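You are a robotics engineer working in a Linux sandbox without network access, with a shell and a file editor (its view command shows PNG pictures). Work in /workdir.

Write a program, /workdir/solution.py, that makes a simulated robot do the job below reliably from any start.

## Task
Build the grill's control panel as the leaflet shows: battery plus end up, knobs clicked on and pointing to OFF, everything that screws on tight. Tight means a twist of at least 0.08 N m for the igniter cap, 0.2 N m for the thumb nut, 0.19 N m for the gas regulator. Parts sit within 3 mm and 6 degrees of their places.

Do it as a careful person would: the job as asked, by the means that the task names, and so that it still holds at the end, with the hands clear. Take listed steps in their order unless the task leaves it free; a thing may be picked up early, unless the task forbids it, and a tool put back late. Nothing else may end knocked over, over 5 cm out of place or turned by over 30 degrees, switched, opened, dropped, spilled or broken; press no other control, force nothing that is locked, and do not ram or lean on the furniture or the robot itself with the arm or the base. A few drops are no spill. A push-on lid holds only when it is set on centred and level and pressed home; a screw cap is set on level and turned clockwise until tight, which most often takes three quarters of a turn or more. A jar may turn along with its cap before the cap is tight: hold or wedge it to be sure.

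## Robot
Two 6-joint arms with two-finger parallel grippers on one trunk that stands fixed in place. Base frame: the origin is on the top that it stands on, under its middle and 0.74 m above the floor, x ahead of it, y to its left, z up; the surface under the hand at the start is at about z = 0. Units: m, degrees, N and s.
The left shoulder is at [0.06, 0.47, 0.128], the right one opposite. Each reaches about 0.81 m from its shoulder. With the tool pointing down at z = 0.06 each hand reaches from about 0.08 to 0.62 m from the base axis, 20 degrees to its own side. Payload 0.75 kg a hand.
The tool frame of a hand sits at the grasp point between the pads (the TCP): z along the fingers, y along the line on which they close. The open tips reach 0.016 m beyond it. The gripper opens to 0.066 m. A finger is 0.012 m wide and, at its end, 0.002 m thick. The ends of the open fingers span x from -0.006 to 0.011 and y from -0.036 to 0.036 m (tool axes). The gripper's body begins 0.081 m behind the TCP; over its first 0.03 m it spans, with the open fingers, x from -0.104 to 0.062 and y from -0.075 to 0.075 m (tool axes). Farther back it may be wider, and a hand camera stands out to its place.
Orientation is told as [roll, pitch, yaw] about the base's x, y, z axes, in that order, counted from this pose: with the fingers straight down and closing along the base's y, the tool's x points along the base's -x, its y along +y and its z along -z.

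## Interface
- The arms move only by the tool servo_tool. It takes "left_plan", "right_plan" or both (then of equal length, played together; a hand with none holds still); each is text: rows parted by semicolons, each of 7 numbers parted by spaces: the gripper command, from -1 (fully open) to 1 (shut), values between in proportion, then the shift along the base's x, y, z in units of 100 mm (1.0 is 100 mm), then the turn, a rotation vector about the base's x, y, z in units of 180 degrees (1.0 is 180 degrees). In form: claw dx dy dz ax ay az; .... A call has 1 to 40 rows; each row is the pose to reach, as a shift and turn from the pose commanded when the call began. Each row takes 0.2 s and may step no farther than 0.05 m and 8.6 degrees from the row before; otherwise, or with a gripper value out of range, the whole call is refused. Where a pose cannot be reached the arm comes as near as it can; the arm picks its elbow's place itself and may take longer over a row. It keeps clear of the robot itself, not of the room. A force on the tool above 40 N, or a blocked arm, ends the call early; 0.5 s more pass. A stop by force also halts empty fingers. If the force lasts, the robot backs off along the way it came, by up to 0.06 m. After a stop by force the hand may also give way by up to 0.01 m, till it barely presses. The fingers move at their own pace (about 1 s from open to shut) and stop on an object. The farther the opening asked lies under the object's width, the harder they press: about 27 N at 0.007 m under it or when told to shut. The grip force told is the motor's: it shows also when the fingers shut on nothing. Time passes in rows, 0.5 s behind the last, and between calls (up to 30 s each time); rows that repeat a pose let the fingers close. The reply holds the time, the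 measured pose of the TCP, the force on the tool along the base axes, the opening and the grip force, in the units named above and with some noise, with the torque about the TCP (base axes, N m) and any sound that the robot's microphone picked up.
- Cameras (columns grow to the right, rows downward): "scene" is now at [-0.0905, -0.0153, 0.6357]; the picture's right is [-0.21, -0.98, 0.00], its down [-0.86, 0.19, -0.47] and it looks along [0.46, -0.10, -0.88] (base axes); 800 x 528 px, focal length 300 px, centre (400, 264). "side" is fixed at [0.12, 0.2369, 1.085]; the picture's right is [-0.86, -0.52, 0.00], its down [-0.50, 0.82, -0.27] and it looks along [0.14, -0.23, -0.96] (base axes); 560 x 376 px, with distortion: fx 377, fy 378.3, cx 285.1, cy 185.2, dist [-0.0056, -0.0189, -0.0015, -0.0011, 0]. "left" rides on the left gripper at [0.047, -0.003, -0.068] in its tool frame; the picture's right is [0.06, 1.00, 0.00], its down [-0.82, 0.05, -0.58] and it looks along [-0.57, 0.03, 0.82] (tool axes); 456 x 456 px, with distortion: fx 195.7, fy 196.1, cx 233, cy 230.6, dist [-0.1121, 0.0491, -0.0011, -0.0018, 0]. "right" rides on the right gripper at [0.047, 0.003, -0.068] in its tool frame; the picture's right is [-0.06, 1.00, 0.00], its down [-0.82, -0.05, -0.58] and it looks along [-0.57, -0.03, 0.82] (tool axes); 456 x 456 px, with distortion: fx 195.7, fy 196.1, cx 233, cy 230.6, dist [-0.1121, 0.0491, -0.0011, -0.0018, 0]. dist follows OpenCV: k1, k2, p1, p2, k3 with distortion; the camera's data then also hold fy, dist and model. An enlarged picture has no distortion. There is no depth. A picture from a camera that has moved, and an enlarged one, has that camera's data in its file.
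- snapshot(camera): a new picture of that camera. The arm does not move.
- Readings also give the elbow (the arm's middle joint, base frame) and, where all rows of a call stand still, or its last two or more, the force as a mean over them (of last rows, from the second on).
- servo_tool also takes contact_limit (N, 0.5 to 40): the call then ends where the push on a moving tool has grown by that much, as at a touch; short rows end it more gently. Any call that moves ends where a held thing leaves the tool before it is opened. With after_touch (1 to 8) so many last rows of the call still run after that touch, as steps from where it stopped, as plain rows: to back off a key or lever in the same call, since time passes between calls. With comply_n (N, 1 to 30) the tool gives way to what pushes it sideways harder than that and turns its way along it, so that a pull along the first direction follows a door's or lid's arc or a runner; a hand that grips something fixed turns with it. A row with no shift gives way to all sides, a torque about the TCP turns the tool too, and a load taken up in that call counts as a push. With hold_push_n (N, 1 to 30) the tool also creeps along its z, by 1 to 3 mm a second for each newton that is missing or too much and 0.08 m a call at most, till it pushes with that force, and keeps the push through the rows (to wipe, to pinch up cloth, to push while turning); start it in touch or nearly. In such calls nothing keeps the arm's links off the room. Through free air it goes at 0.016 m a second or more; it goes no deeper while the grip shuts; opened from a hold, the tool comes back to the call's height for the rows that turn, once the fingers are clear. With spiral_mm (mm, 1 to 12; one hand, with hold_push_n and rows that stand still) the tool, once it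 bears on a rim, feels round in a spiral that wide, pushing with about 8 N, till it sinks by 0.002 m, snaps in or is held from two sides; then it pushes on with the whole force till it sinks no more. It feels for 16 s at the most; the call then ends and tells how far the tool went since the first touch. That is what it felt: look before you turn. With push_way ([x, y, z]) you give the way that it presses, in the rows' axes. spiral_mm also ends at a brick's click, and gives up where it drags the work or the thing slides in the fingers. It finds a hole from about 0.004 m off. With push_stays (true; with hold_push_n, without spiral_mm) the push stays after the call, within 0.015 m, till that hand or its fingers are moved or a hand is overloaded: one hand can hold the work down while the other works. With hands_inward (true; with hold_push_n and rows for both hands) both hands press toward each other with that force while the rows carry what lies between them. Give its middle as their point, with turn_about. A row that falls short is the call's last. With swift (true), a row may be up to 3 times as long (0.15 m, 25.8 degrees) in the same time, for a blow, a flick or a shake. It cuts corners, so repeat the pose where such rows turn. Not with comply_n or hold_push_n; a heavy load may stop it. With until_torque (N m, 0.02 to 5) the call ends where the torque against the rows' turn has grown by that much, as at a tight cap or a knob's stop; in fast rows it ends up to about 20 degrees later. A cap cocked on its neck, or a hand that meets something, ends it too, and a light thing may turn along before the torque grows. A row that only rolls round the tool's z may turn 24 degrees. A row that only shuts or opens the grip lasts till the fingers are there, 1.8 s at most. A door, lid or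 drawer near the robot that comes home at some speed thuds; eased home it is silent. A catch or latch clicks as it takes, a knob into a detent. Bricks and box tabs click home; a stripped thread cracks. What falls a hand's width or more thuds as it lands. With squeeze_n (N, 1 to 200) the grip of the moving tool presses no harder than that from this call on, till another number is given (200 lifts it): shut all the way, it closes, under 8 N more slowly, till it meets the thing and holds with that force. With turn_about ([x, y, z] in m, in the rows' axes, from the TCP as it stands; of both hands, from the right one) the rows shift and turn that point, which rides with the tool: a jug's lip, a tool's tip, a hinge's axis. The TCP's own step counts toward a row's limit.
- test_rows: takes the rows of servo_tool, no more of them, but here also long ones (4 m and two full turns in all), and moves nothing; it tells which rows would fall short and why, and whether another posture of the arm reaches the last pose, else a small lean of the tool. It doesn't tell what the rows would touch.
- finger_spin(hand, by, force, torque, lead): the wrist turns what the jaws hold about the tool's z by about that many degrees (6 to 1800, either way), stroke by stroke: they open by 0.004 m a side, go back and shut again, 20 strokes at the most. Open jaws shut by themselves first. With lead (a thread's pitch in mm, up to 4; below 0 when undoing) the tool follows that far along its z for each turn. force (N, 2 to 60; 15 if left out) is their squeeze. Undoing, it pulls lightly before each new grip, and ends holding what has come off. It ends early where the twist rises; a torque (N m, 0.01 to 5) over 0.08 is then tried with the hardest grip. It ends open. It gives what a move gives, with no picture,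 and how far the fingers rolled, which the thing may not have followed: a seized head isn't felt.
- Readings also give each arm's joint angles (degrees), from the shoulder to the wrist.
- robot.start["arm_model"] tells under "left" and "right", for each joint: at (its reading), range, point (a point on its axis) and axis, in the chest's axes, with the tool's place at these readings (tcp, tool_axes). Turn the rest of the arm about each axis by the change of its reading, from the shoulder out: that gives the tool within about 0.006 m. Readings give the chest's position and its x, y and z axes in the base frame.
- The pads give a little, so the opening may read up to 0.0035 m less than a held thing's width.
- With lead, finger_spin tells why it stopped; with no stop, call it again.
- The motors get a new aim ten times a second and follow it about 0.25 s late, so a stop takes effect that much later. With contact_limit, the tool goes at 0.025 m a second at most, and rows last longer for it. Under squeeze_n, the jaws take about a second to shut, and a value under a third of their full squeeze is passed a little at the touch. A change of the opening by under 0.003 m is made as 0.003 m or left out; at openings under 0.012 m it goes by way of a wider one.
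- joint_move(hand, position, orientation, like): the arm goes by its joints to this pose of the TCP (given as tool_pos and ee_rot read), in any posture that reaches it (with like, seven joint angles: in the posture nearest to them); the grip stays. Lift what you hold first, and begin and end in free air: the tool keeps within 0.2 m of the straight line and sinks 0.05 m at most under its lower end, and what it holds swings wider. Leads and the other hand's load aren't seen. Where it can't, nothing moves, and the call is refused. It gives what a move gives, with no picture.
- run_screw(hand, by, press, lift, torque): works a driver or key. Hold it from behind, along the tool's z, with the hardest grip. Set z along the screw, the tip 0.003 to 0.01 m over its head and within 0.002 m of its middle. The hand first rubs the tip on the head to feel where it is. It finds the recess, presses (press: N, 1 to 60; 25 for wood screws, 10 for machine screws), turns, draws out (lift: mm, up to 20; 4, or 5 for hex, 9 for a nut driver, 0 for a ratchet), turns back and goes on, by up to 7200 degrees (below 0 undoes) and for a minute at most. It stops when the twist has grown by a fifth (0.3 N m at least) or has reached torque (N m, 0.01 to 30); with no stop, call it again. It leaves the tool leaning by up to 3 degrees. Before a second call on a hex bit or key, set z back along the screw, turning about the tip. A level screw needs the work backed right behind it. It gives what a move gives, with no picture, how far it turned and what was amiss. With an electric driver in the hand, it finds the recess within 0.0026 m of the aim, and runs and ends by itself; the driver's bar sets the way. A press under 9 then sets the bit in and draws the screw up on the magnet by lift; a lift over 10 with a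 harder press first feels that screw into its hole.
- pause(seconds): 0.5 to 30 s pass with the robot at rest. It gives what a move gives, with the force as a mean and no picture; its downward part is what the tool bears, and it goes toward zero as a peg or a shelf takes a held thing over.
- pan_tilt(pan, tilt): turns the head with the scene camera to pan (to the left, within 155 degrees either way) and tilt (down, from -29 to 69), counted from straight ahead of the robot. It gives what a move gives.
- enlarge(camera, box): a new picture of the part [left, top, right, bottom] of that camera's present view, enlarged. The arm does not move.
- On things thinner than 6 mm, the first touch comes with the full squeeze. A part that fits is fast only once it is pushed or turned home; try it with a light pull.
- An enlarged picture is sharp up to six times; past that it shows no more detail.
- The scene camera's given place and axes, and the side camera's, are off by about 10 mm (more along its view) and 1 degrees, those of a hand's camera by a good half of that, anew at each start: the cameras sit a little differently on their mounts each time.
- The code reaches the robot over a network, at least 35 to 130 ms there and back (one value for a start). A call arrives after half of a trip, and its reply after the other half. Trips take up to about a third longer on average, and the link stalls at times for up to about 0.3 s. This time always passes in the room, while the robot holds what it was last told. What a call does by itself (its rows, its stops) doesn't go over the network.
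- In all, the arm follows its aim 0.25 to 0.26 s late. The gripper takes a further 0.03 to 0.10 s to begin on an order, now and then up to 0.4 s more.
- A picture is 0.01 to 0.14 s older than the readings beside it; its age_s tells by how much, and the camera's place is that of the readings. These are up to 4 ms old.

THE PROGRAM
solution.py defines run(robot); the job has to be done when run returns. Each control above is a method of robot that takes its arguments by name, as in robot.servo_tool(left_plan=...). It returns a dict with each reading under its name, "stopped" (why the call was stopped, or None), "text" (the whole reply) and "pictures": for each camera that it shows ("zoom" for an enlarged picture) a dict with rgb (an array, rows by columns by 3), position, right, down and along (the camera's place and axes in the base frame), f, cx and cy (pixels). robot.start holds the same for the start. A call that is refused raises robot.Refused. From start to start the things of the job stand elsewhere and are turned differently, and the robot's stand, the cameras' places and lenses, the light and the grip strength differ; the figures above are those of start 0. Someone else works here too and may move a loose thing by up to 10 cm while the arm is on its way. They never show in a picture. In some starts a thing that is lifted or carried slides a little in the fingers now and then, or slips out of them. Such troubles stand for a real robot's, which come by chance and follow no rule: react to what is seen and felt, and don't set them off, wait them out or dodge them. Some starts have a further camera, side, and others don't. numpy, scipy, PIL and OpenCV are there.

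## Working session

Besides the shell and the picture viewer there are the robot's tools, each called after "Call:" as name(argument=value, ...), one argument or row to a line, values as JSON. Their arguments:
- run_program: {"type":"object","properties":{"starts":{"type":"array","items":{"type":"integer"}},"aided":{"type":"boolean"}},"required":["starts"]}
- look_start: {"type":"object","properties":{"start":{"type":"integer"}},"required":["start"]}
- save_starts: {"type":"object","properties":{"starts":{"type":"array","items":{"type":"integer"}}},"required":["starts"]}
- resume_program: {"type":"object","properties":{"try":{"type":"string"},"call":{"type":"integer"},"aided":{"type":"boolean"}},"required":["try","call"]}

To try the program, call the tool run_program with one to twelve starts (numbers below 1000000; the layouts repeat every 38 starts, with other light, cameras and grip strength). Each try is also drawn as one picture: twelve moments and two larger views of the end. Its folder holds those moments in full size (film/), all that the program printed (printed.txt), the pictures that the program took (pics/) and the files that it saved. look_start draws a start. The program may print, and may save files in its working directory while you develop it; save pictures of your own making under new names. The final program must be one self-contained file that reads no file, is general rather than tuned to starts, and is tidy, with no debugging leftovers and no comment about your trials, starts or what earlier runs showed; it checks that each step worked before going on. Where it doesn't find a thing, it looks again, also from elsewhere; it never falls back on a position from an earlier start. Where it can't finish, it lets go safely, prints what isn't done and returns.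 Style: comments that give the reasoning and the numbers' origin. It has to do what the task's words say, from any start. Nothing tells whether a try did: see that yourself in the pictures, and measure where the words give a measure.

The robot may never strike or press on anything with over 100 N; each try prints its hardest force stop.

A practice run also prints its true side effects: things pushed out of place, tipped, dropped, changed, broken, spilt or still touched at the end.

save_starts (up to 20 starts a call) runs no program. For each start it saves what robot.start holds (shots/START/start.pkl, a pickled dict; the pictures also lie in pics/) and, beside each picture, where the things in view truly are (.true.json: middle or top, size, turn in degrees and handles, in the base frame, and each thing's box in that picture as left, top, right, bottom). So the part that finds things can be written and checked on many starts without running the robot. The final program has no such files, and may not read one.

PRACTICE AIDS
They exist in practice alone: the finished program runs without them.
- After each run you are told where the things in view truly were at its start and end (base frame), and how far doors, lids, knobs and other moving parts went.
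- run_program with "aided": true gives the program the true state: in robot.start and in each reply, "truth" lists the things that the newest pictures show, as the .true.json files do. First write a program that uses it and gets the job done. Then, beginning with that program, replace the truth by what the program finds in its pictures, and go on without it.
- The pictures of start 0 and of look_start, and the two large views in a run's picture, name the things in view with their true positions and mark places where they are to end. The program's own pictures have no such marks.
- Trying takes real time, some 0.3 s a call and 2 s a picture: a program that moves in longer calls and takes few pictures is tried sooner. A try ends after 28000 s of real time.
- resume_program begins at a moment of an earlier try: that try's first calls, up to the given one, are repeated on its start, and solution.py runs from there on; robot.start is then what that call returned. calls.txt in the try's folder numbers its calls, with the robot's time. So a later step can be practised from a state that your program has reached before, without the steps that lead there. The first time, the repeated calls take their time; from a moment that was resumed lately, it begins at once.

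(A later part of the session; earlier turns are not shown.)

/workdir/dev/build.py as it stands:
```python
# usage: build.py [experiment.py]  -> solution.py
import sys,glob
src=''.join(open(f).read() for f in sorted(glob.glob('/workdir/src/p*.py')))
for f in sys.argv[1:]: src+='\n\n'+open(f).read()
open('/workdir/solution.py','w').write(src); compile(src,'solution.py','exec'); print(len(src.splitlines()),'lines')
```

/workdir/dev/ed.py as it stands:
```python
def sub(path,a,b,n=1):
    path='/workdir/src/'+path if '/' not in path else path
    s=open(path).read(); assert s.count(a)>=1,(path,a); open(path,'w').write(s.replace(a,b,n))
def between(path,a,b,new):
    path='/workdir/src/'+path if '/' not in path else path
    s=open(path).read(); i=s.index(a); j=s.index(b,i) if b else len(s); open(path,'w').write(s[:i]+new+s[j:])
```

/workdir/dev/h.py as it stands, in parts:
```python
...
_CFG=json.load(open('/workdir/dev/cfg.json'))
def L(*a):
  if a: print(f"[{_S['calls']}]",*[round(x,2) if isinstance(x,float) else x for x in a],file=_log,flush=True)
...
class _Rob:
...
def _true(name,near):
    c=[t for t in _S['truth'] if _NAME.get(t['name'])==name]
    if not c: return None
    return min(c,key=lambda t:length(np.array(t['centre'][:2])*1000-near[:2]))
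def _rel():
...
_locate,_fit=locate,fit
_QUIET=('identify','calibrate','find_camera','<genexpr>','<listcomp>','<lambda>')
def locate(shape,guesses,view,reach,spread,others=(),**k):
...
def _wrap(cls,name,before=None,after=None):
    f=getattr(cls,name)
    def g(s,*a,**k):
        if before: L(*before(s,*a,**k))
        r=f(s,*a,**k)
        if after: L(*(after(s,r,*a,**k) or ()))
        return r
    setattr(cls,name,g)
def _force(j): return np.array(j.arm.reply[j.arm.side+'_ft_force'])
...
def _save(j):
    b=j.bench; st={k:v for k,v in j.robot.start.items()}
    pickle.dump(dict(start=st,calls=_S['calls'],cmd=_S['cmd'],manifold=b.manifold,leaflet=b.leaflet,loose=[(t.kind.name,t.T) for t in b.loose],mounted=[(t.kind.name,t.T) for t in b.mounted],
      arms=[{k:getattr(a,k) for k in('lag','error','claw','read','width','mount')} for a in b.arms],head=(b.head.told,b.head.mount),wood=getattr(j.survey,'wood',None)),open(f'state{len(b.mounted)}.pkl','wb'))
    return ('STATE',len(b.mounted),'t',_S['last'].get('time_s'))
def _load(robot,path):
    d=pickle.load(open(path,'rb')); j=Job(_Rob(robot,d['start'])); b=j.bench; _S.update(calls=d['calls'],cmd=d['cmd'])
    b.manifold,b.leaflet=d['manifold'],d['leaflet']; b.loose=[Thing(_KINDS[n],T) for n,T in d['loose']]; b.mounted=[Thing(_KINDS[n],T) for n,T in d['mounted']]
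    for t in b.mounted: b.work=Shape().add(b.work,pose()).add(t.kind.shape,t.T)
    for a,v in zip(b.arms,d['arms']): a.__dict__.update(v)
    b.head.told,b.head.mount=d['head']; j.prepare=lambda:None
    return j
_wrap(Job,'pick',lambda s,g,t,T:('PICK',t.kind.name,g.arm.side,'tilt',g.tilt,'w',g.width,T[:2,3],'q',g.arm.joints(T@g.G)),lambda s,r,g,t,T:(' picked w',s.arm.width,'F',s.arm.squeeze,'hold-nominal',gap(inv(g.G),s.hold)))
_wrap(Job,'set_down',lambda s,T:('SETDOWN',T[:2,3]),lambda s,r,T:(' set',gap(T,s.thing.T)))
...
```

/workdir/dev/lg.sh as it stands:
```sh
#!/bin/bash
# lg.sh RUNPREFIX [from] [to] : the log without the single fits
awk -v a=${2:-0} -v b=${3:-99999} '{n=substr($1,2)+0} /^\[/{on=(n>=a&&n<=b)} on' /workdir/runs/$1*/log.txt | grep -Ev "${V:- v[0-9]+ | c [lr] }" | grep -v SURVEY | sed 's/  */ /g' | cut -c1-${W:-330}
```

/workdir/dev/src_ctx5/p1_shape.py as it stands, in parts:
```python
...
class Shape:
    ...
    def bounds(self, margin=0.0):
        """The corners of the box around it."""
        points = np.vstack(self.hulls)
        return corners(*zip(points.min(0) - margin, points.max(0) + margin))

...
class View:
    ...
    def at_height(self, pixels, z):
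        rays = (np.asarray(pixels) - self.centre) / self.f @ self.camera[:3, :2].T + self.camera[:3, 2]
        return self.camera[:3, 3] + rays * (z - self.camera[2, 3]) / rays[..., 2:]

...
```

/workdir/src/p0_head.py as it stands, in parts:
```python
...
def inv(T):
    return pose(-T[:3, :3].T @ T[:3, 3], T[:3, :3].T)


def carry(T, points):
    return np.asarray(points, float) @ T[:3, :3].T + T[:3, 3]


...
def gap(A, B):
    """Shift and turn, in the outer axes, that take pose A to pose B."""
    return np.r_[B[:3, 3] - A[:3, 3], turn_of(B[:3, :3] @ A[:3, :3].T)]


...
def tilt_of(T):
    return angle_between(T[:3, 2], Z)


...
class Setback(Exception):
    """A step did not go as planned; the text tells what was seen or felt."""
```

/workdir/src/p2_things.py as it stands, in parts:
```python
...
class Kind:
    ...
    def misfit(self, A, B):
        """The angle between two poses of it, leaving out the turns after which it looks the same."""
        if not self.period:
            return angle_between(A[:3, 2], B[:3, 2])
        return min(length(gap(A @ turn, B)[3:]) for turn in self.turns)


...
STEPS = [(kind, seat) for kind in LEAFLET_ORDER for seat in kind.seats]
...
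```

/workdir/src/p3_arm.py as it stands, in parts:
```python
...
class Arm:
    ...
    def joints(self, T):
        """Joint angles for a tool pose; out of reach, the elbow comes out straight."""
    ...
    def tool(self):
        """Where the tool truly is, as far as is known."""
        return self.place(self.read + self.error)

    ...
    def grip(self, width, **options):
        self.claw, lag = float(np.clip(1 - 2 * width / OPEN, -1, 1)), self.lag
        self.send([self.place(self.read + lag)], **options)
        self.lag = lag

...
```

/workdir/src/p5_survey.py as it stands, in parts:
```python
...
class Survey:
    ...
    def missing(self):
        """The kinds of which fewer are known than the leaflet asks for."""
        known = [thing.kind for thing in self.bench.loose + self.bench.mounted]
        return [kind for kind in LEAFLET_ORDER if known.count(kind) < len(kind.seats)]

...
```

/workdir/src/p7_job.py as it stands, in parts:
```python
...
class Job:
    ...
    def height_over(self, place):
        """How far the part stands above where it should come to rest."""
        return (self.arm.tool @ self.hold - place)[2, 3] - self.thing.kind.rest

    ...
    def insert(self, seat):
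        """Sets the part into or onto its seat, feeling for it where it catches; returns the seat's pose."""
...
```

```bash
cd /workdir; python3 --version; cat dev/e_mess.py; python3 - <<'E'
import sys; sys.path.insert(0,'dev')
from ed import *
p='/workdir/dev/h.py'
sub(p,"_QUIET=('identify',","_QUIET=('recognise','identify',")
sub(p,"head=(b.head.told,b.head.mount),wood=getattr(j.survey,'wood',None))","head=(b.head.told,b.head.mount))")
between(p,"_wrap(Job,'pick'",None,'''_wrap(Job,'pick',lambda s,t,p:('PICK',t.kind.name,p.grip.arm.side,'final',p.final,'cost',float(p.cost),'w',p.grip.width,p.start[:3,3],'tilt',float(tilt_of(p.start)),'q',p.grip.arm.joints(p.start@p.grip.G)),
      lambda s,r,t,p:(' picked w',s.arm.width,'F',s.arm.squeeze,'hold-nominal',gap(inv(p.grip.G),s.hold)) if r else (' replan',t.T[:3,3],'tilt',float(tilt_of(t.T)),_rel()))
_wrap(Job,'set_down',lambda s,T:('SETDOWN',T[:3,3],'tilt',float(tilt_of(T))),lambda s,r,T:(' set',gap(T,s.thing.T),'tilt',float(tilt_of(s.thing.T)),_rel()))
_wrap(Job,'align',lambda s,seat:(' ALIGN',seat[:3,3],'q',s.arm.joints(s.bench.manifold@seat@inv(s.hold))),lambda s,r,seat:(' aligned',gap(r,s.arm.tool@s.hold),'hold-nominal',gap(inv(s.grip.G),s.hold),_rel()))
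_wrap(Job,'lower',None,lambda s,r,p,*a:(' lowered',float(s.height_over(p)),gap(p,s.arm.tool@s.hold),'F',_force(s)))
_wrap(Arm,'push',None,lambda s,r,f,**k:(' pushed z',s.tool[2,3],'F',_force(_S['job'])))
_wrap(Arm,'roll',None,lambda s,r,to,**k:('  roll',r,s.read[5],'z',s.tool[2,3],'w',s.width,'tq',s.reply[s.side+'_torque'][2],_rel()) if k.get('until_torque') else None)
_wrap(Job,'tighten',None,lambda s,r,p,roll:('  tighten',r,'w',s.arm.width,'walk',gap(p,s.arm.tool)[:2],_rel()))
_wrap(Job,'inspect',None,lambda s,r,seat:(' inspected',gap(seat,r),'misfit',float(s.thing.kind.misfit(seat,r))))
_wrap(Job,'mount',None,lambda s,r,T:(' MOUNTED',s.thing.kind.name,_rel()))
_wrap(Job,'fill',None,lambda s,r,*a:_save(s))
_wrap(Job,'prepare',None,lambda s,r,*a:_save(s))
_wrap(Job,'seek',lambda s,k:('SEEK',k.name))
_wrap(Job,'recover',lambda s:('RECOVER',))
_wrap(Survey,'run',None,lambda s,r:('SURVEY',[(t.kind.name,*t.T[:2,3].round().astype(int).tolist(),round(tilt_of(t.T))) for t in s.bench.loose],'MISSING',[k.name for k in s.missing()]))
_wrap(Survey,'solve',None,lambda s,r,riddles,wood:(' riddles',[v.at_height(np.argwhere(b)[:,::-1].mean(0),10)[:2].round().tolist() for v,b in riddles],'missing',[k.name for k in s.missing()]) if riddles else None)
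_init=Setback.__init__
def _sb(s,m): _init(s,m); L('SETBACK',m,_rel() if _S['job'] else ''); print('!',_S['calls'],m)
Setback.__init__=_sb
def _slide(j):
    t=_true(j.thing.kind.name,(j.arm.tool@j.hold)[:3,3])
    return (carry(inv(j.arm.tool),np.array(t['centre'])*1000)-carry(j.hold,j.thing.kind.shape.bounds().mean(0)),t['tilt']) if t else ''
_wrap(Job,'sight_held',None,lambda s,r:('   held',r,gap(inv(s.grip.G),s.hold),'w',s.arm.width,'true-est',*_slide(s)))
_run,_Job=run,Job
def run(robot):
    global Job
    resumed=robot.start.get('time_s')!=0
    j=_S['job']=_load(robot,_CFG['resume']) if resumed else _Job(_Rob(robot,robot.start)); t0=time.process_time(); w0=time.time()
    Job=lambda r:j
    try:
        if resumed and _CFG.get('resurvey'): j.survey.run()
        if _CFG.get('steps'): del STEPS[_CFG['steps']:]
        _run(j.robot)
    except Exception: L(traceback.format_exc()); print(traceback.format_exc().splitlines()[-1])
    print('mounted',len(j.bench.mounted),'cpu',round(time.process_time()-t0),'wall',round(time.time()-w0))
''')
sub(p,"j=Job(_Rob(robot,d['start']))","j=_Job(_Rob(robot,d['start']))")
E
python3 dev/build.py dev/h.py; ls runs/035_start9; cat runs/035_start9/printed.txt | head
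```

```text
Python 3.13.15
def run(robot):
    j=_S['job']=Job(_Rob(robot,robot.start)); j.prepare(); b=j.bench; rng=np.random.default_rng(int(abs(b.manifold[1,3])*10)); data=[]
    todo=[t for t in b.loose if t.kind not in (PANEL,STAND)]; rng.shuffle(todo)
    for th in todo[:11]:
        try:
            cost,g,A,B,fin=j.planner.plan(th,th.kind.seats[0]); a=g.arm; j.park(b.arms[a.side=='left'])
            if not np.isfinite(cost) or not a.can_take(A@g.G): continue
            j.pick(g,th,A)
            cl=j.planner.cloud(but=th); best=None
            for k in range(300):
                at=np.array([rng.uniform(150,520),rng.uniform(-480,480),0]); T=hand_pose(at+Z*140,rng.uniform(0,360),rng.choice([-1,1])*rng.uniform(35,60))
                if a.leeway(T)<8 or a.base_room(T)<30: continue
                room=np.linalg.norm(cl[:,:2]-at[:2],axis=1).min()
                if best is None or room>best[0]: best=room,T
            j.travel(a,best[1]); a.grip(60); j.hold=None; robot.pause(seconds=2)
            a.grip(60); t=_true(th.kind.name,best[1][:3,3]); c=np.array(t['centre'])*1000 if t else best[1][:3,3]*(1,1,0)
            th.T=pose(c*(1,1,0)); views=[]
            for tilt in (0,35):
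                Ts=[hand_pose(c*(1,1,0)+Z*85,y,tilt) for y in range(0,360,30)]; T=max(Ts,key=lambda T:min(a.leeway(T),20)+rng.uniform(0,5)+min(a.base_room(T),0))
                if a.leeway(T)<2: continue
                j.travel(a,T); v=a.look(c+corners(*[(-45,45)]*3),0.03); views.append((v.rgb,v.camera,v.f,v.centre,a.tool,a.width))
            j.park(a); v=b.head.look(c+corners((-50,50),(-50,50),(-35,35))); views.append((v.rgb,v.camera,v.f,v.centre,None,None))
            t=_true(th.kind.name,c); data.append((th.kind.name,t,views)); L('DROPPED',th.kind.name,t and (t['centre'],t['tilt'],t['yaw'],t['foot_top_z']))
        except Setback:
            if j.hold is not None: j.arm.grip(60); j.hold=None
            j.arm.go(shifted(j.arm.tool,Z*40))
    for a in b.arms: j.park(a)
    pickle.dump(data,open('data.pkl','wb')); L(*_save(j)); print([(d[0][:3],d[1] and d[1]['tilt']) for d in data])
2025 lines
calls.txt
data.pkl
film
film.png
log.txt
pics
printed.txt
solution.py
state0.pkl
views
! 291 the bezel is not where it was
[('val', 0), ('kno', 0), ('kno', 0), ('val', 90), ('ign', 90), ('val', 0), ('bez', 0), ('ign', 90), ('kno', 42), ('thu', 180)]
```

```bash
cd /workdir; echo '{"resume":"/workdir/runs/035_start9/state0.pkl","resurvey":true}' > dev/cfg.json; tail -3 runs/035_start9/calls.txt | cut -c1-200
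```

```text
301 454.0 s enlarge
302 455.6 s servo_tool
303 458.3 s servo_tool
```

Call:
resume_program(
  try="035_start9",
  call=303,
  aided=true,
)

```text
start 9: the program ran to its end; ended at 3132 s after 1384 calls; force stops 0; side effects: none; picture: runs/036_start9/film.png
truly, at the start (base frame, m): gas manifold middle [0.355, 0.067, 0.036], turned -89.0 degrees; gas valve middle [0.44, 0.397, 0.031], turned -3.0 degrees; knob bezel middle [0.184, 0.357, 0.007], turned -65.0 degrees; gas valve middle [0.24, 0.298, 0.031], turned 82.0 degrees; knob bezel middle [0.204, -0.121, 0.007], turned -173.0 degrees; gas valve middle [0.305, 0.487, 0.031], turned 34.0 degrees; knob bezel middle [0.221, 0.155, 0.007], turned -122.0 degrees; spark igniter middle [0.401, 0.307, 0.026], turned 116.0 degrees; igniter battery middle [0.53, 0.008, 0.025], turned -179.0 degrees; front panel middle [0.477, 0.027, 0.007], turned -90.0 degrees; burner knob middle [0.326, -0.317, 0.013], turned 6.0 degrees; burner knob middle [0.217, -0.051, 0.013], turned -95.0 degrees; burner knob middle [0.132, -0.305, 0.013], turned 13.0 degrees; thumb nut middle [0.241, -0.195, 0.008], turned 35.0 degrees; thumb nut middle [0.394, -0.472, 0.008], turned -166.0 degrees; igniter cap middle [0.326, -0.171, 0.015], turned 67.0 degrees
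truly, at the end (base frame, m): gas manifold middle [0.352, 0.069, 0.036], turned -89.0 degrees; gas valve middle [0.359, 0.064, 0.051], turned -89.0 degrees; knob bezel middle [0.454, 0.378, 0.022], turned -131.0 degrees; gas valve middle [0.351, 0.125, 0.061], turned -89.0 degrees; knob bezel middle [0.366, 0.127, 0.066], turned 136.0 degrees; gas valve middle [0.36, 0.002, 0.051], turned -90.0 degrees; knob bezel middle [0.431, 0.115, 0.007], turned 43.0 degrees; spark igniter middle [0.355, -0.065, 0.046], turned 91.0 degrees; igniter battery middle [0.53, 0.008, 0.025], turned -179.0 degrees; front panel middle [0.353, 0.034, 0.052], turned -89.0 degrees; burner knob middle [0.415, -0.072, 0.016], turned 114.0 degrees; burner knob middle [0.128, 0.029, 0.013], turned -100.0 degrees; burner knob middle [0.661, -0.383, 0.013], turned 170.0 degrees; thumb nut middle [0.351, 0.179, 0.066], turned 85.0 degrees; thumb nut middle [0.354, -0.111, 0.066], turned -174.0 degrees; igniter cap middle [0.405, -0.416, 0.015], turned -32.0 degrees
! 944 the left arm fell short: stopped in row 5 (left hand): the held thing left the tool; the commanded pose is now the measured one
! 1053 the bezel does not show in its seat
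! 1150 the bezel has turned in the fingers
! 1257 the bezel has turned in the fingers
! 1362 the bezel has turned in the fingers
! 1459 the left arm fell short: stopped in row 6 (left hand): the held thing left the tool; the commanded pose is now the measured one
! 1570 the bezel does not show in its seat
! 1676 the bezel does not show in its seat
Not finished, because the bezel does not show in its seat. Still to be mounted: bezel, bezel, bezel, knob, knob, knob, battery, igniter cap, regulator.
mounted 7 cpu 2488 wall 4697
```

```bash
cd /workdir; V=" v[0-9]+ | c [lr] |  roll|   held" W=260 dev/lg.sh 036 | head -230
```

```text
[346] riddles [[410.0, -420.0], [410.0, -420.0], [405.0, -419.0], [427.0, -94.0], [482.0, 58.0], [481.0, -4.0], [481.0, -71.0], [307.0, 451.0], [484.0, 351.0], [427.0, -94.0], [448.0, 304.0], [482.0, 120.0], [482.0, 58.0], [482.0, -4.0], [481.0, -71.0], [308.0
[354] riddles [[482.0, 58.0], [481.0, -4.0], [481.0, -71.0], [482.0, 120.0], [482.0, 58.0], [482.0, -4.0], [481.0, -71.0], [464.0, 347.0]] missing ['knob']
[382] riddles [[315.0, 45.0], [316.0, -8.0], [316.0, 12.0], [316.0, 22.0], [316.0, -8.0], [482.0, 58.0], [481.0, -4.0], [481.0, -71.0], [386.0, -406.0], [314.0, 121.0], [315.0, 49.0], [315.0, 87.0], [314.0, 117.0], [315.0, 53.0], [316.0, 13.0], [316.0, -8.0], 
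[410] riddles [[315.0, 46.0], [316.0, -8.0], [316.0, 12.0], [316.0, 22.0], [316.0, -8.0], [482.0, 58.0], [481.0, -4.0], [481.0, -71.0], [386.0, -406.0], [314.0, 121.0], [315.0, 49.0], [315.0, 87.0], [314.0, 117.0], [315.0, 53.0], [316.0, 13.0], [316.0, -8.0], 
[412] ! test_rows {} {'left hand would fall short': 'row 25, 26, 27, 28, 29, 30 (row 25: joint 6 at its end (1 is at the shoulder); short by 0.004 m and 55.0 degrees; another posture of the arm reaches t'}
[414] PICK valve left final True cost 19.91 w 23.5 [193.7 261.5 0.2] tilt 0.16 q [-57.9 -6.5 138.4 -0.1 48.2 76.5]
[424] picked w 23.1 F 29.1 hold-nominal [-0. 0.1 -1.3 -0.2 0. -0.1]
[424] ALIGN [-57. -0. 20.] q [-48.9 25.4 88.7 -0.1 65.7 -49.4]
[432] aligned [-0. 0.6 16.5 0.2 0.2 -0.2] hold-nominal [-0. -0.1 -1.3 -0. 0.1 -0.3] TRUE [-56.9 8. 66. ] foot 35 yaw -1 tilt 1
[435] lowered 1.2 [ 0.2 -0.6 1.2 -0.1 0.1 0.3] F [-2.1 2.5 13.9]
[440] inspected [ 0.8 0.2 1.7 0.3 0.1 -0.8] misfit 0.85
[440] MOUNTED valve TRUE [-55.9 8. 51. ] foot 20 yaw 0 tilt 0
[440] STATE 1 t None
[442] PICK valve left final True cost 23.01 w 21.5 [564.7 323.9 0.1] tilt 0.28 q [-16.5 39.4 68. 0.3 72.5 132.5]
[454] picked w 21.1 F 29.2 hold-nominal [-0.7 0. -0.9 -0.1 -0.3 -0.4]
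[454] ALIGN [ 5. 0. 20.] q [ -53.6 33.7 74.4 -0.1 71.6 -143.8]
[460] aligned [-0.1 -0.2 17. -0.1 -0.1 0.2] hold-nominal [-0.2 0.3 -2. -0.3 -1.1 -0.3] TRUE [ 4.1 6.9 65. ] foot 34 yaw 0 tilt 1
[462] lowered 2.76 [ 0.8 -1.3 2.8 -0.4 -0.2 0.2] F [ 0.6 0.3 14.8]
[464] ! servo_tool {'hold_push_n': 10, 'push_way': [-0.189, 0.255, -0.948], 'spiral_mm': 3} {'the left tool went since the first touch': '[-0.0013, 0.0019, -0.0002]'}
[464] pushed z 51.75 F [ 8.9 -18. 7.5]
[465] lowered 2.44 [-0.2 0.6 2.4 -0.6 -0. -0.3] F [-2.8 -1.1 14.6]
[470] inspected [-0.2 -0.7 1.9 0.7 -0.1 1.1] misfit 1.24
[470] MOUNTED valve TRUE [ 4.1 6.9 51. ] foot 20 yaw 0 tilt 0
[470] STATE 2 t None
[472] PICK valve left final False cost 137.35 w 7 [304.1 441. 18.4] tilt 90.8 q [ 12.4 17.6 115. -16.5 77.2 -22.6]
[482] picked w 5.9 F 28.6 hold-nominal [ 0.1 -0. -0.7 -0.2 -0.1 -0.3]
[482] SETDOWN [337.7 396.3 1.4] tilt 8.0
[490] set [ 1.5 0.7 -1.2 6.9 -4.1 -0.4] tilt 0.25 TRUE [-332.4 -17.2 31. ] foot 0 yaw 146 tilt 0
[491] ! test_rows {} {'left hand would fall short': 'row 28, 29, 30 (row 28: joint 6 at its end (1 is at the shoulder); short by 0.009 m and 110.0 degrees; another posture of the arm reaches the last pos'}
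[493] ! test_rows {} {'left hand would fall short': 'row 22, 23, 24, 25, 26, 27, 28, 29, 30 (row 22: joint 5 at its end (1 is at the shoulder); short by 0.009 m and 160.0 degrees; another posture of the '}
[495] PICK valve left final True cost 19.87 w 21.5 [339.2 397. 0.1] tilt 0.25 q [-14.1 0.5 130.1 0.1 49.6 -71.5]
[507] picked w 21.1 F 28.4 hold-nominal [ 0.4 0. 0.6 -0.1 0.1 -0. ]
[507] ALIGN [67. 0. 20.] q [-57.6 47.2 49.5 -0.2 83.3 31.8]
[516] aligned [-0.5 0.3 12.4 0.1 0.1 -0.2] hold-nominal [ 0.5 -0. 0.5 -0.1 0.1 -0.2] TRUE [68.1 6.8 62. ] foot 30 yaw 0 tilt 0
[518] lowered 2.1 [ 0.4 0.1 2.1 -0.1 0.1 -0. ] F [0.4 0.6 4.4]
[523] inspected [-0.6 -0.1 2.4 0.2 -0.1 0.2] misfit 0.3
[523] MOUNTED valve TRUE [67.1 6.8 51. ] foot 20 yaw 0 tilt 0
[523] STATE 3 t None
[525] PICK igniter left final False cost 137.82 w 20.5 [487.9 389.6 16.2] tilt 90.14 q [ -31.6 34.3 87.9 36.3 78. -127.2]
[535] picked w 19.8 F 28.8 hold-nominal [-0.5 0. 0. -0.1 -0.1 0.1]
[535] SETDOWN [280.5 423.5 2. ] tilt 8.0
[543] set [ 2. -0.8 -1. -8.8 1.3 0.1] tilt 0.84 TRUE [-358.3 -69.8 26. ] foot 0 yaw -9 tilt 0
[545] PICK igniter left final True cost 21.07 w 20.5 [282.5 422.7 1. ] tilt 0.84 q [ -20.7 -6.6 135.5 11.6 61.6 -139.1]
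[555] picked w 19.8 F 29.4 hold-nominal [ 0.4 -0.2 -0.6 0.2 0.5 0.3]
[555] ALIGN [133. 0. 20.] q [-61. 47.2 47.7 0.6 69.6 -2. ]
[564] aligned [-0.7 0.2 11.3 0.1 0.2 -0.1] hold-nominal [ 0.6 -0.2 -0.6 0.3 0.7 0.5] TRUE [134. -0.3 55. ] foot 29 yaw 179 tilt 0
[566] lowered 2.03 [ 0.7 -0.4 2. -0.3 -0.1 0.2] F [ 1.6 -4.4 13.9]
[571] inspected [-0.3 0.1 2. -0.5 -0.1 0.4] misfit 0.65
[571] MOUNTED igniter TRUE [134. 0.7 46. ] foot 20 yaw -180 tilt 0
[571] STATE 4 t None
[573] PICK panel left final True cost 26.6 w 58 [479.6 27.9 -0.2] tilt 0.14 q [ -42.5 52.4 47.5 -11.7 70.4 -129.3]
[584] picked w 57.8 F 29.6 hold-nominal [ 0.3 -0.2 0.1 0. 0.3 -0.2]
[584] ALIGN [35. -0. 45.] q [ -52. 29.7 80.1 -10.4 59. -137.9]
[592] aligned [-0.4 -0. 15.7 -0.1 0. 0. ] hold-nominal [ 0.3 -0.2 -0. 0. 0.4 -0.2] TRUE [35. -0.6 67. ] foot 57 yaw 0 tilt 1
[595] lowered 1.03 [ 1. -0. 1. -0.1 -0.1 0.1] F [0.1 1.2 6. ]
[600] inspected [-0.2 0.1 -0. 0.1 0. 0.1] misfit 0.15
[600] MOUNTED panel TRUE [35. 0.4 52. ] foot 45 yaw 0 tilt 0
[600] STATE 5 t None
[603] PICK thumb nut right final False cost 37.79 w 24.5 [ 529.5 -352.5 0.2] tilt 0.33 q [ 14.1 32.4 83. -0.2 64.3 134.2]
[606] replan [ 530.6 -353.3 16.7] tilt 179.71 TRUE [423. 166.6 8. ] foot 0 yaw 129 tilt 180
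[608] PICK thumb nut right final False cost 39.53 w 24.5 [ 245.9 -196. 0.4] tilt 0.01 q [ 52.2 8.1 123. 6.6 48.5 92.8]
[618] picked w 23.4 F 29.0 hold-nominal [ 0.9 -0.1 -0.2 0. 0.2 -0.5]
[618] SETDOWN [260. -40. 0.] tilt 0.0
[626] set [ 0.1 0.6 0.9 0.2 -0.1 0. ] tilt 0.22 TRUE [105.3 -99.9 8. ] foot 0 yaw 153 tilt 0
[629] PICK thumb nut left final True cost 20.38 w 24.5 [260.1 -39.4 0.9] tilt 0.22 q [-68.5 46. 58. 0.1 76.2 -53.6]
[641] picked w 23.4 F 28.9 hold-nominal [-0.1 0. 1.3 0. 0. 0. ]
[641] ALIGN [-110. 0. 59.] q [-44.5 16.2 97.2 0. 66.6 -75.1]
[647] aligned [ 0.3 -0.2 14.1 -0.3 -0.3 -0.4] hold-nominal [ 0. -0. 1.3 0. 0.1 0. ] TRUE [-110. 1.9 79. ] foot 71 yaw -162 tilt 0
[649] lowered 1.14 [-0.7 -0.4 7.1 0.1 0.1 0.1] F [-3.4 1.9 15.4]
[691] ! servo_tool {'until_torque': 0.08} 5 (left hand): the torque grew by the amount asked; the commande {}
[702] tighten [0.0, 0.18, 0.21, 0.32] w 23.4 walk [-1. 0.] TRUE [-110. 0.9 66. ] foot 59 yaw 179 tilt 0
[714] tighten [0.0, 0.17, 0.09, 0.08, 0.14, 0.22, 0.28, 0.27] w 23.4 walk [-0.6 -0.1] TRUE [-110. 0.9 66. ] foot 59 yaw 175 tilt 0
[723] tighten [0.0, 0.27, 0.24, 0.35] w 23.4 walk [-1. -0.] TRUE [-110. 0.9 66. ] foot 59 yaw 174 tilt 0
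[728] inspected [-0.1 -0.6 0.7 0.1 -0. 0. ] misfit 0.11
[728] MOUNTED thumb nut TRUE [-110. 0.9 66. ] foot 59 yaw 174 tilt 0
[728] STATE 6 t None
[731] PICK thumb nut right final False cost 246.38 w 24.5 [ 530.6 -353.3 16.7] tilt 179.71 q [-1.8 29.7 98.7 49.7 53.5 71.8]
[741] picked w 23.8 F 28.8 hold-nominal [-0.1 -0.2 -0.5 0. 0. -0.3]
[741] SETDOWN [ 536.4 -273.8 13.7] tilt 96.0
[749] set [ -2.1 -0.7 0.8 49. -92.9 -6. ] tilt 90.59 TRUE [350.1 175.9 13. ] foot -5 yaw 119 tilt 90
[750] ! test_rows {} {'right hand would fall short': 'row 30 (row 30: joint 5 at its end (1 is at the shoulder); short by 0.013 m and 146.0 degrees; another posture of the arm reaches the last pose)'}
[752] PICK thumb nut right final False cost 139.11 w 24.5 [ 534.4 -274.4 14.5] tilt 90.59 q [ 7.3 49.8 59.5 35.5 88.3 60.7]
[755] replan [ 533.4 -274.6 12.7] tilt 94.8 TRUE [350.1 175.9 13. ] foot -5 yaw 119 tilt 90
[757] PICK thumb nut right final False cost 153.65 w 24.5 [ 533.4 -274.6 12.7] tilt 94.8 q [ 6.7 52. 57.1 37.5 91.1 59.1]
[763] replan [ 536.2 -274.8 16.9] tilt 89.41 TRUE [350.1 175.9 13. ] foot -5 yaw 119 tilt 90
[765] ! test_rows {} {'right hand would fall short': 'row 23, 24, 25, 26, 27, 28, 29, 30 (row 23: joint 5 at its end (1 is at the shoulder); short by 0.006 m and 278.0 degrees; another posture of the arm '}
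[767] PICK thumb nut right final False cost 134.38 w 24.5 [ 536.2 -274.8 16.9] tilt 89.41 q [ 6.9 50.8 57.7 37.9 90.8 -119.4]
[778] picked w 23.4 F 29.0 hold-nominal [-0.2 -0.1 0.8 -0.2 -0.1 -0. ]
[778] SETDOWN [ 539.7 -281. 0.9] tilt 8.0
[786] set [ 1.8 2.3 1.7 7.7 -2.1 -0.1] tilt 0.04 TRUE [348.1 177. 8. ] foot 0 yaw -150 tilt 0
[788] PICK thumb nut right final True cost 15.14 w 24.5 [ 541.6 -278.7 2.7] tilt 0.04 q [ 21.6 38.9 70.9 0. 70.2 141.5]
[798] picked w 23.8 F 29.4 hold-nominal [ 0.4 -0.1 -1.5 -0.1 0.2 0.1]
[798] ALIGN [180. 0. 59.] q [50. 25.4 83.2 -0.2 71.4 79.3]
[806] aligned [-0.5 0.1 13.9 0.1 -0.1 -0.3] hold-nominal [ 0.7 -0.1 -1.4 -0.1 1.4 0.1] TRUE [181. -1.2 78. ] foot 70 yaw -61 tilt 1
[807] lowered 2.45 [-0. 1.1 8.4 0.2 -0.1 0.2] F [-4.3 -2.9 9.5]
[855] ! servo_tool {'until_torque': 0.08} (right hand): the torque grew by the amount asked; the commande {}
[869] tighten [0.0, 0.04, 0.05, 0.06, 0.17, 0.14, 0.2, 0.24] w 23.1 walk [-1.3 0.9] TRUE [180. 1. 66.] foot 59 yaw -76 tilt 0
[879] tighten [0.0, 0.28, 0.28, 0.29, 0.35] w 23.4 walk [0.2 1.2] TRUE [180. 1. 66.] foot 59 yaw -83 tilt 0
[891] tighten [0.0, 0.25, 0.25, 0.2, 0.19, 0.12, 0.05, 0.1] w 23.4 walk [-2.5 -0.2] TRUE [180. 1. 66.] foot 59 yaw -84 tilt 0
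[898] tighten [0.0, 0.31] w 23.8 walk [0.8 1. ] TRUE [180. 1. 66.] foot 59 yaw -84 tilt 0
[903] inspected [-0.1 -0.3 1. -0. 0. 0. ] misfit 0.04
[903] MOUNTED thumb nut TRUE [180. 1. 66.] foot 59 yaw -84 tilt 0
[903] STATE 7 t None
[906] PICK bezel left final True cost 13.12 w 42 [472.6 315.3 0.9] tilt 0.53 q [ -20.4 24.8 96.1 0.5 58.9 -125.7]
[916] picked w 41.3 F 28.9 hold-nominal [-0.7 -0. -2.9 0.2 -0.1 -0.2]
[916] ALIGN [-57. -0. 53.] q [-49.1 24.1 86.8 0.1 69.3 -49.6]
[923] aligned [ 0.2 0.2 35.4 -0.3 -0.2 -0. ] hold-nominal [-0.8 -0. -2.7 -0.2 -0.1 -0.2] TRUE [-57. 1. 94.] foot 86 yaw 100 tilt 1
[927] lowered 3.27 [ 0.2 -0.5 5.3 -0.1 -0.1 0.1] F [-1.7 -0.2 17.4]
[929] ! servo_tool {'hold_push_n': 10, 'push_way': [-0.207, 0.238, -0.949], 'spiral_mm': 3} {'the left tool went since the first touch': '[-0.0035, -0.0004, 0.0001]'}
[929] pushed z 75.28 F [3.5 2.6 8.9]
[930] lowered 2.99 [-0.1 -0. 5. -0.2 -0.5 0.7] F [-0.4 6.4 27. ]
[932] ! servo_tool {'hold_push_n': 10, 'push_way': [-0.208, 0.243, -0.947], 'spiral_mm': 3} {'the left tool went since the first touch': '[-0.0003, 0.0027, 0.0006]'}
[932] pushed z 76.12 F [ 11.9 -17.2 8.8]
[933] lowered 3.28 [ 0.5 0.4 5.3 -0.6 -0.5 -1.2] F [ 1.7 -4.1 15.3]
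[935] ALIGN [-57. -0. 53.] q [-49. 23.9 87.1 -0.2 68.9 -49.4]
[941] aligned [-0.3 0.3 33.4 0.1 -0.1 0.1] hold-nominal [ -4.4 -0.1 -2.9 -0.2 -10.6 -0.2] TRUE [-57. 1. 92.] foot 84 yaw 104 tilt 1
[944] ! servo_tool {} (left hand): the held thing left the tool; the commanded pose i {}
[944] SETBACK the left arm fell short: stopped in row 5 (left hand): the held thing left the tool; the commanded pose is now the measured one TRUE [-51.9 6.9 83. ] foot 60 yaw 89 tilt 97
[944] RECOVER
[944] SETDOWN [460. 380.1 0.1] tilt 0.8
[952] set [-17.3 -1.3 11.2 -44.3 26.8 -91.9] tilt 45.22 TRUE [-308.3 97.4 15. ] foot -8 yaw -159 tilt 46
[986] riddles [[409.0, -420.0], [409.0, -420.0], [405.0, -419.0], [440.0, -74.0], [440.0, -74.0], [436.0, 147.0]] missing ['knob']
[987] riddles [[436.0, 147.0]] missing ['knob']
[1003] riddles [[311.0, 23.0], [310.0, -71.0], [311.0, 23.0], [310.0, -71.0], [311.0, 24.0], [311.0, 22.0], [311.0, 154.0], [311.0, 23.0], [312.0, 97.0], [311.0, 154.0], [311.0, 23.0], [310.0, -71.0], [311.0, 23.0], [311.0, 154.0], [436.0, 147.0], [358.0, 511.
[1019] riddles [[311.0, 23.0], [310.0, -71.0], [311.0, 23.0], [310.0, -71.0], [311.0, 24.0], [311.0, 22.0], [311.0, 155.0], [311.0, 23.0], [312.0, 98.0], [311.0, 154.0], [311.0, 24.0], [310.0, -71.0], [311.0, 23.0], [311.0, 154.0], [436.0, 147.0], [358.0, 511.
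[1021] PICK bezel left final True cost 13.18 w 42 [444.6 378.9 0.9] tilt 0.56 q [-13.6 18.4 106.7 0.6 54.6 1.1]
[1031] picked w 40.9 F 29.1 hold-nominal [-0. -0.1 -0.2 -0.1 0.1 0.2]
[1031] ALIGN [-57. 0. 53.] q [-49.1 23.2 87.7 -0. 69.1 -49.7]
[1042] aligned [-16.2 -9.3 31.3 0.1 0.8 -1.8] hold-nominal [-0.4 -0.1 0.6 0.2 0.5 0.2] TRUE [-47.3 -15.2 91. ] foot 77 yaw -137 tilt 14
[1045] lowered 6.06 [ 2.5 -2. 8.1 -0.7 -0.6 0.3] F [ 3.5 -0.7 16. ]
[1047] ! servo_tool {'hold_push_n': 10, 'push_way': [-0.201, 0.233, -0.951], 'spiral_mm': 3} {'the left tool went since the first touch': '[0.0005, -0.0006, -0.0017]'}
[1047] pushed z 79.69 F [ 3.9 -3.9 13. ]
[1048] lowered 0.05 [ 0. -0.1 2. -0.4 -0.2 -0.2] F [-6.8 9.3 17.7]
[1053] SETBACK the bezel does not show in its seat TRUE [-53.9 4.9 68. ] foot 49 yaw -138 tilt 24
[1053] RECOVER
[1085] riddles [[409.0, -420.0], [409.0, -420.0], [405.0, -419.0], [440.0, -73.0], [440.0, -73.0]] missing ['knob']
[1100] riddles [[311.0, 23.0], [310.0, -71.0], [310.0, -71.0], [311.0, 23.0], [311.0, 23.0], [386.0, -406.0], [311.0, 154.0], [311.0, 23.0], [311.0, 153.0], [311.0, 153.0], [311.0, 23.0], [310.0, -70.0], [311.0, 24.0], [311.0, 155.0], [359.0, 508.0]] missing [
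[1115] riddles [[311.0, 23.0], [310.0, -71.0], [310.0, -71.0], [311.0, 23.0], [311.0, 22.0], [386.0, -406.0], [311.0, 154.0], [311.0, 23.0], [311.0, 153.0], [311.0, 152.0], [311.0, 23.0], [310.0, -70.0], [311.0, 25.0], [311.0, 154.0], [359.0, 507.0]] missing [
[1117] PICK bezel left final True cost 25.92 w 42 [358.2 124.1 54.2] tilt 0.12 q [-47.2 26.3 82.4 -3.9 74.7 -46.6]
[1120] replan [387.5 128.2 22.5] tilt 150.45 TRUE [-53.9 4.9 68. ] foot 49 yaw -138 tilt 24
[1122] PICK bezel left final True cost 13.56 w 42 [253.1 289.9 1. ] tilt 0.63 q [-43. -1.8 135.8 0.9 46.1 -43.6]
[1132] picked w 41.6 F 28.9 hold-nominal [-0.3 -0.1 -1.4 -0.1 0. 0. ]
[1132] ALIGN [-57. 0. 53.] q [-49.1 23.2 87.9 -0.1 68.8 -49.5]
[1138] aligned [ 0.1 -0.1 36.3 -0.2 -0.4 0.3] hold-nominal [-0.3 -0.1 -1.4 -0.1 -0. 0. ] TRUE [-57. 2. 94.] foot 87 yaw 24 tilt 1
[1140] lowered 21.84 [ 4.9 -0.3 23.8 -0.9 -0.8 0.3] F [1. 1.6 8.4]
[1142] ! servo_tool {'hold_push_n': 10, 'push_way': [-0.186, 0.21, -0.96], 'spiral_mm': 3} {'the left tool went since the first touch': '[-0.0007, 0.0008, -0.0008]'}
[1142] pushed z 93.21 F [ 9.8 -7.9 8.5]
[1143] lowered 19.54 [-0.1 -0.4 21.5 -1. -0.9 0.5] F [-1.8 6.8 21.5]
[1145] ! servo_tool {'hold_push_n': 10, 'push_way': [-0.189, 0.213, -0.959], 'spiral_mm': 3} {'the left tool went since the first touch': '[-0.001, 0.0005, 0.0004]'}
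[1145] pushed z 93.04 F [ 9.4 -5.7 8.6]
[1146] lowered 19.74 [-0.1 0.2 21.7 -0.7 -0.8 0.8] F [-0.4 4.2 22.3]
[1148] ALIGN [-57. 0. 53.] q [-49.1 23.3 87.8 -0.1 68.9 -49.5]
[1150] SETBACK the bezel has turned in the fingers TRUE [-53.6 23.9 112. ] foot 94 yaw 13 tilt 24
[1150] RECOVER
[1150] SETDOWN [459.9 380. 0.2] tilt 0.98
[1158] set [-0.1 0.4 0.6 0.6 -0.2 -0.9] tilt 1.0 TRUE [-309.1 110.4 7. ] foot 0 yaw 120 tilt 0
[1190] riddles [[409.0, -420.0], [409.0, -420.0], [406.0, -419.0], [440.0, -73.0], [440.0, -73.0]] missing ['bezel', 'knob']
[1207] riddles [[311.0, 23.0], [309.0, -71.0], [311.0, 22.0], [309.0, -71.0], [311.0, 24.0], [311.0, 24.0], [311.0, 154.0], [311.0, 24.0], [311.0, 153.0], [311.0, 153.0], [311.0, 24.0], [309.0, -71.0], [311.0, 24.0], [311.0, 152.0], [358.0, 509.0]] missing ['b
[1224] riddles [[311.0, 24.0], [309.0, -71.0], [311.0, 24.0], [309.0, -71.0], [311.0, 24.0], [311.0, 24.0], [311.0, 154.0], [311.0, 24.0], [311.0, 153.0], [311.0, 154.0], [311.0, 24.0], [310.0, -71.0], [311.0, 23.0], [311.0, 152.0], [358.0, 510.0]] missing ['k
[1226] PICK bezel left final True cost 13.14 w 42 [459.6 380. 0.9] tilt 0.52 q [-12.9 20.6 103. 0.5 56.1 1.8]
[1236] picked w 40.6 F 27.9 hold-nominal [-0.1 -0.1 0.2 -0.1 -0.1 0.2]
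[1236] ALIGN [-57. 0. 53.] q [-49.1 23.2 87.5 -0.1 69.3 -49.6]
[1243] aligned [ 0.5 -0. 37.1 -0.2 -0.3 0.1] hold-nominal [-0. -0.1 0.1 -0. -0. 0.2] TRUE [-57. 2. 95.] foot 87 yaw 136 tilt 1
[1245] lowered 24.76 [ 5.4 -1.8 26.8 -1.2 -1.2 0.2] F [ 2.6 -1. 13.2]
[1249] ! servo_tool {'hold_push_n': 10, 'push_way': [-0.168, 0.193, -0.967], 'spiral_mm': 3} {'the left tool went since the first touch': '[0.0009, 0.0018, -0.0024]'}
[1249] pushed z 98.63 F [-3.4 5.5 9.9]
[1250] lowered 18.65 [ 4.2 -1.1 20.6 -0.5 -0.8 1.3] F [-4.1 7.3 18.3]
[1252] ! servo_tool {'hold_push_n': 10, 'push_way': [-0.185, 0.209, -0.96], 'spiral_mm': 3} {'the left tool went since the first touch': '[0.0032, 0.0009, -0.0015]'}
[1252] pushed z 91.43 F [ 3. -1.7 10.6]
[1253] lowered 14.77 [ 4.8 -1.7 16.8 -0.8 -1. 1. ] F [ 3.8 -0.8 26.4]
[1255] ALIGN [-57. 0. 53.] q [-49.1 23.2 87.5 -0. 69.2 -49.7]
[1257] SETBACK the bezel has turned in the fingers TRUE [-56.5 32. 111. ] foot 92 yaw 138 tilt 24
[1257] RECOVER
[1257] SETDOWN [459.9 380.1 0.1] tilt 0.85
[1265] set [ 1.8 1. 0.8 -0.2 -0.5 -0. ] tilt 0.52 TRUE [-309.1 111.4 7. ] foot 0 yaw -180 tilt 0
[1297] riddles [[409.0, -420.0], [409.0, -420.0], [405.0, -419.0], [440.0, -73.0], [440.0, -73.0]] missing ['bezel', 'knob']
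[1314] riddles [[311.0, 24.0], [309.0, -71.0], [311.0, 23.0], [309.0, -71.0], [311.0, 23.0], [311.0, 23.0], [386.0, -406.0], [311.0, 152.0], [311.0, 24.0], [311.0, 153.0], [311.0, 152.0], [311.0, 24.0], [309.0, -71.0], [311.0, 154.0], [311.0, 24.0], [311.0, 15
[1331] riddles [[311.0, 24.0], [310.0, -71.0], [311.0, 23.0], [309.0, -71.0], [311.0, 23.0], [311.0, 23.0], [386.0, -406.0], [311.0, 153.0], [311.0, 24.0], [311.0, 154.0], [311.0, 152.0], [311.0, 24.0], [309.0, -71.0], [311.0, 154.0], [311.0, 24.0], [311.0, 15
[1333] PICK bezel left final True cost 13.13 w 42 [461.5 380.9 0.9] tilt 0.56 q [-12.8 20.9 102.6 0.6 56.2 1.9]
[1343] picked w 40.6 F 29.2 hold-nominal [ 0.5 -0.1 -0.6 -0.1 -0. 0. ]
[1343] ALIGN [-57. 0. 53.] q [-49.1 23.3 87.5 -0. 69.1 -49.5]
[1350] aligned [ 0.2 -0.3 36.7 -0.3 -0.4 0.1] hold-nominal [ 0.6 -0.1 -0.6 -0. -0.1 0. ] TRUE [-56.9 4. 68. ] foot 50 yaw -138 tilt 24
[1352] lowered 22.53 [ 6.7 -1.3 24.5 -1.1 -1.1 0.3] F [ 4. -1.1 13.2]
[1354] ! servo_tool {'hold_push_n': 10, 'push_way': [-0.183, 0.206, -0.961], 'spiral_mm': 3} {'the left tool went since the first touch': '[-0.0003, 0.0026, -0.0041]'}
[1354] pushed z 92.93 F [11.9 -3.8 9.7]
[1355] lowered 17.14 [-0.2 0.2 19.1 -0.4 -1.1 -0.2] F [-0.4 9.9 21. ]
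[1357] ! servo_tool {'hold_push_n': 10, 'push_way': [-0.189, 0.212, -0.959], 'spiral_mm': 3} {'the left tool went since the first touch': '[-0.0012, 0.0001, 0.0005]'}
[1357] pushed z 92.23 F [11.8 -7.5 9.9]
[1358] lowered 17.42 [-0.1 0.3 19.4 -0.6 -0.7 -1.2] F [ 3.5 1.6 25.2]
[1360] ALIGN [-57. 0. 53.] q [-49. 23.4 87.5 -0.1 69.2 -49.4]
[1362] SETBACK the bezel has turned in the fingers TRUE [-53.5 27.9 113. ] foot 96 yaw -166 tilt 24
[1362] RECOVER
[1362] SETDOWN [459.9 380.1 0.2] tilt 0.96
[1370] set [-2.7 -4.5 0.8 -0.2 -0.6 0.5] tilt 0.52 TRUE [-305.2 108.3 7. ] foot 0 yaw -120 tilt 0
[1402] riddles [[409.0, -420.0], [409.0, -420.0], [405.0, -419.0], [440.0, -73.0], [440.0, -73.0]] missing ['bezel', 'knob']
[1416] riddles [[311.0, 24.0], [310.0, -71.0], [311.0, 24.0], [310.0, -70.0], [311.0, 22.0], [311.0, 24.0], [311.0, 25.0], [311.0, 152.0], [311.0, 109.0], [311.0, 22.0], [310.0, -71.0], [311.0, 24.0], [359.0, 508.0], [359.0, 508.0]] missing ['bezel', 'knob']
[1430] riddles [[311.0, 22.0], [310.0, -71.0], [311.0, 25.0], [310.0, -70.0], [311.0, 22.0], [311.0, 24.0], [311.0, 25.0], [311.0, 152.0], [311.0, 109.0], [311.0, 22.0], [310.0, -71.0], [311.0, 24.0], [359.0, 508.0], [359.0, 509.0]] missing ['knob']
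[1432] PICK bezel left final True cost 13.14 w 42 [456.7 376.2 0.8] tilt 0.6 q [-13.6 20.3 103.6 0.6 55.9 1.1]
[1443] picked w 40.6 F 28.3 hold-nominal [-0.5 -0.1 -1.1 -0.2 -0. -0.1]
[1443] ALIGN [-57. 0. 53.] q [-49.1 23.2 87.9 -0.2 68.8 -49.3]
[1450] aligned [-0. -0. 33.7 -0.1 -0.1 -0. ] hold-nominal [-0.6 -0. -1. -0.2 -0.1 -0.1] TRUE [-56. 2. 93.] foot 85 yaw -105 tilt 1
[1451] lowered 26.44 [ 2.2 0. 28.4 -0.5 -0.4 0.2] F [ 0.2 1.5 10.2]
[1455] ! servo_tool {'hold_push_n': 10, 'push_way': [-0.17, 0.196, -0.966], 'spiral_mm': 3} (left hand): it sank and bears again, or is held from two sides {'the left tool went since the first touch': '[-0.0064, -0.0003, -0.005]'}
[1455] pushed z 96.75 F [-2.2 2.9 2.2]
[1456] lowered 19.46 [ 2.5 -1.4 21.5 -0.8 -0.8 0.1] F [-4.6 6.3 13. ]
[1458] ! servo_tool {'hold_push_n': 10, 'push_way': [-0.186, 0.218, -0.958], 'spiral_mm': 3} {'the left tool went since the first touch': '[0.0012, -0.0003, -0.0019]'}
[1458] pushed z 92.15 F [10.6 -1.8 10.5]
[1459] ! servo_tool {} (left hand): the held thing left the tool; the commanded pose i {}
[1459] SETBACK the left arm fell short: stopped in row 6 (left hand): the held thing left the tool; the commanded pose is now the measured one TRUE [-50.2 -9.1 90. ] foot 61 yaw -88 tilt 96
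[1459] RECOVER
[1459] SETDOWN [459.9 380.1 0.2] tilt 0.94
[1467] set [ -8.9 1.7 23.5 -3.5 96. -67.1] tilt 88.77 TRUE [-307.2 107.4 22. ] foot -1 yaw -42 tilt 90
[1502] riddles [[409.0, -420.0], [409.0, -420.0], [405.0, -419.0], [440.0, -73.0], [442.0, 140.0], [478.0, 387.0], [440.0, -73.0], [440.0, 365.0], [477.0, 387.0]] missing ['knob']
[1520] riddles [[311.0, 22.0], [310.0, -70.0], [311.0, 24.0], [309.0, -71.0], [311.0, 66.0], [311.0, 24.0], [310.0, 122.0], [311.0, 78.0], [311.0, 90.0], [310.0, 122.0], [311.0, 22.0], [311.0, -3.0], [311.0, 24.0], [311.0, 152.0], [311.0, 151.0], [359.0, 508.0
[1538] riddles [[311.0, 22.0], [310.0, -69.0], [311.0, 23.0], [309.0, -71.0], [311.0, 22.0], [311.0, 25.0], [310.0, 122.0], [311.0, 78.0], [310.0, 153.0], [311.0, 151.0], [311.0, 22.0], [311.0, -3.0], [311.0, -3.0], [311.0, 152.0], [311.0, 151.0], [359.0, 509.
[1540] PICK bezel left final True cost 31.4 w 42 [ 208.7 -121.6 1.3] tilt 0.27 q [ -73.3 56.3 38.5 -7.1 78.3 -132.2]
[1551] picked w 41.6 F 28.7 hold-nominal [-0.3 -0.1 2.4 -0.2 -0.9 -0.2]
[1551] ALIGN [-57. 0. 53.] q [-45.4 28.2 79.5 -8. 79.8 -43.7]
[1559] aligned [-0.4 -0.5 36.1 -0.2 -0. 0.2] hold-nominal [-0.2 -0. 1.7 -0.3 -0.9 -0.2] TRUE [-56. 1. 94.] foot 86 yaw -143 tilt 2
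[1561] lowered 19.74 [ 3. -0.6 21.7 -0.5 -0.7 0.4] F [ 3.8 -2.8 13.5]
[1563] ! servo_tool {'hold_push_n': 10, 'push_way': [-0.171, 0.172, -0.97], 'spiral_mm': 3} {'the left tool went since the first touch': '[0.0024, 0.0016, -0.0062]'}
[1563] pushed z 89.91 F [4.3 1.4 7.5]
[1565] lowered -0.64 [-1.2 -1.3 1.4 0.1 0.4 0.7] F [ 5.3 1.3 20.8]
[1570] SETBACK the bezel does not show in its seat TRUE [-54.7 17. 66. ] foot 59 yaw -134 tilt 0
[1570] RECOVER
[1605] riddles [[409.0, -420.0], [410.0, -420.0], [405.0, -419.0], [440.0, -73.0], [442.0, 123.0], [442.0, 122.0], [479.0, 386.0], [440.0, -73.0], [441.0, 365.0], [477.0, 387.0]] missing ['knob']
[1625] riddles [[311.0, 23.0], [310.0, -69.0], [311.0, 40.0], [309.0, -71.0], [311.0, 23.0], [311.0, 22.0], [386.0, -406.0], [311.0, 151.0], [311.0, 81.0], [310.0, 152.0], [311.0, 152.0], [311.0, 22.0], [309.0, -71.0], [311.0, 25.0], [311.0, 89.0], [311.0, 96.
[1644] riddles [[311.0, 22.0], [310.0, -69.0], [311.0, 39.0], [309.0, -71.0], [311.0, 22.0], [311.0, 22.0], [386.0, -406.0], [311.0, 152.0], [311.0, 23.0], [311.0, 152.0], [311.0, 152.0], [311.0, 22.0], [310.0, -71.0], [311.0, 25.0], [311.0, 89.0], [311.0, 96.
[1646] PICK bezel left final True cost 41.27 w 42 [359.9 126.4 53.5] tilt 0.84 q [-45.1 29.3 78.1 -7.6 80.4 -44.6]
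[1656] picked w 40.6 F 28.3 hold-nominal [-0.7 -0.1 -2.4 -0. 0.1 -0.2]
```

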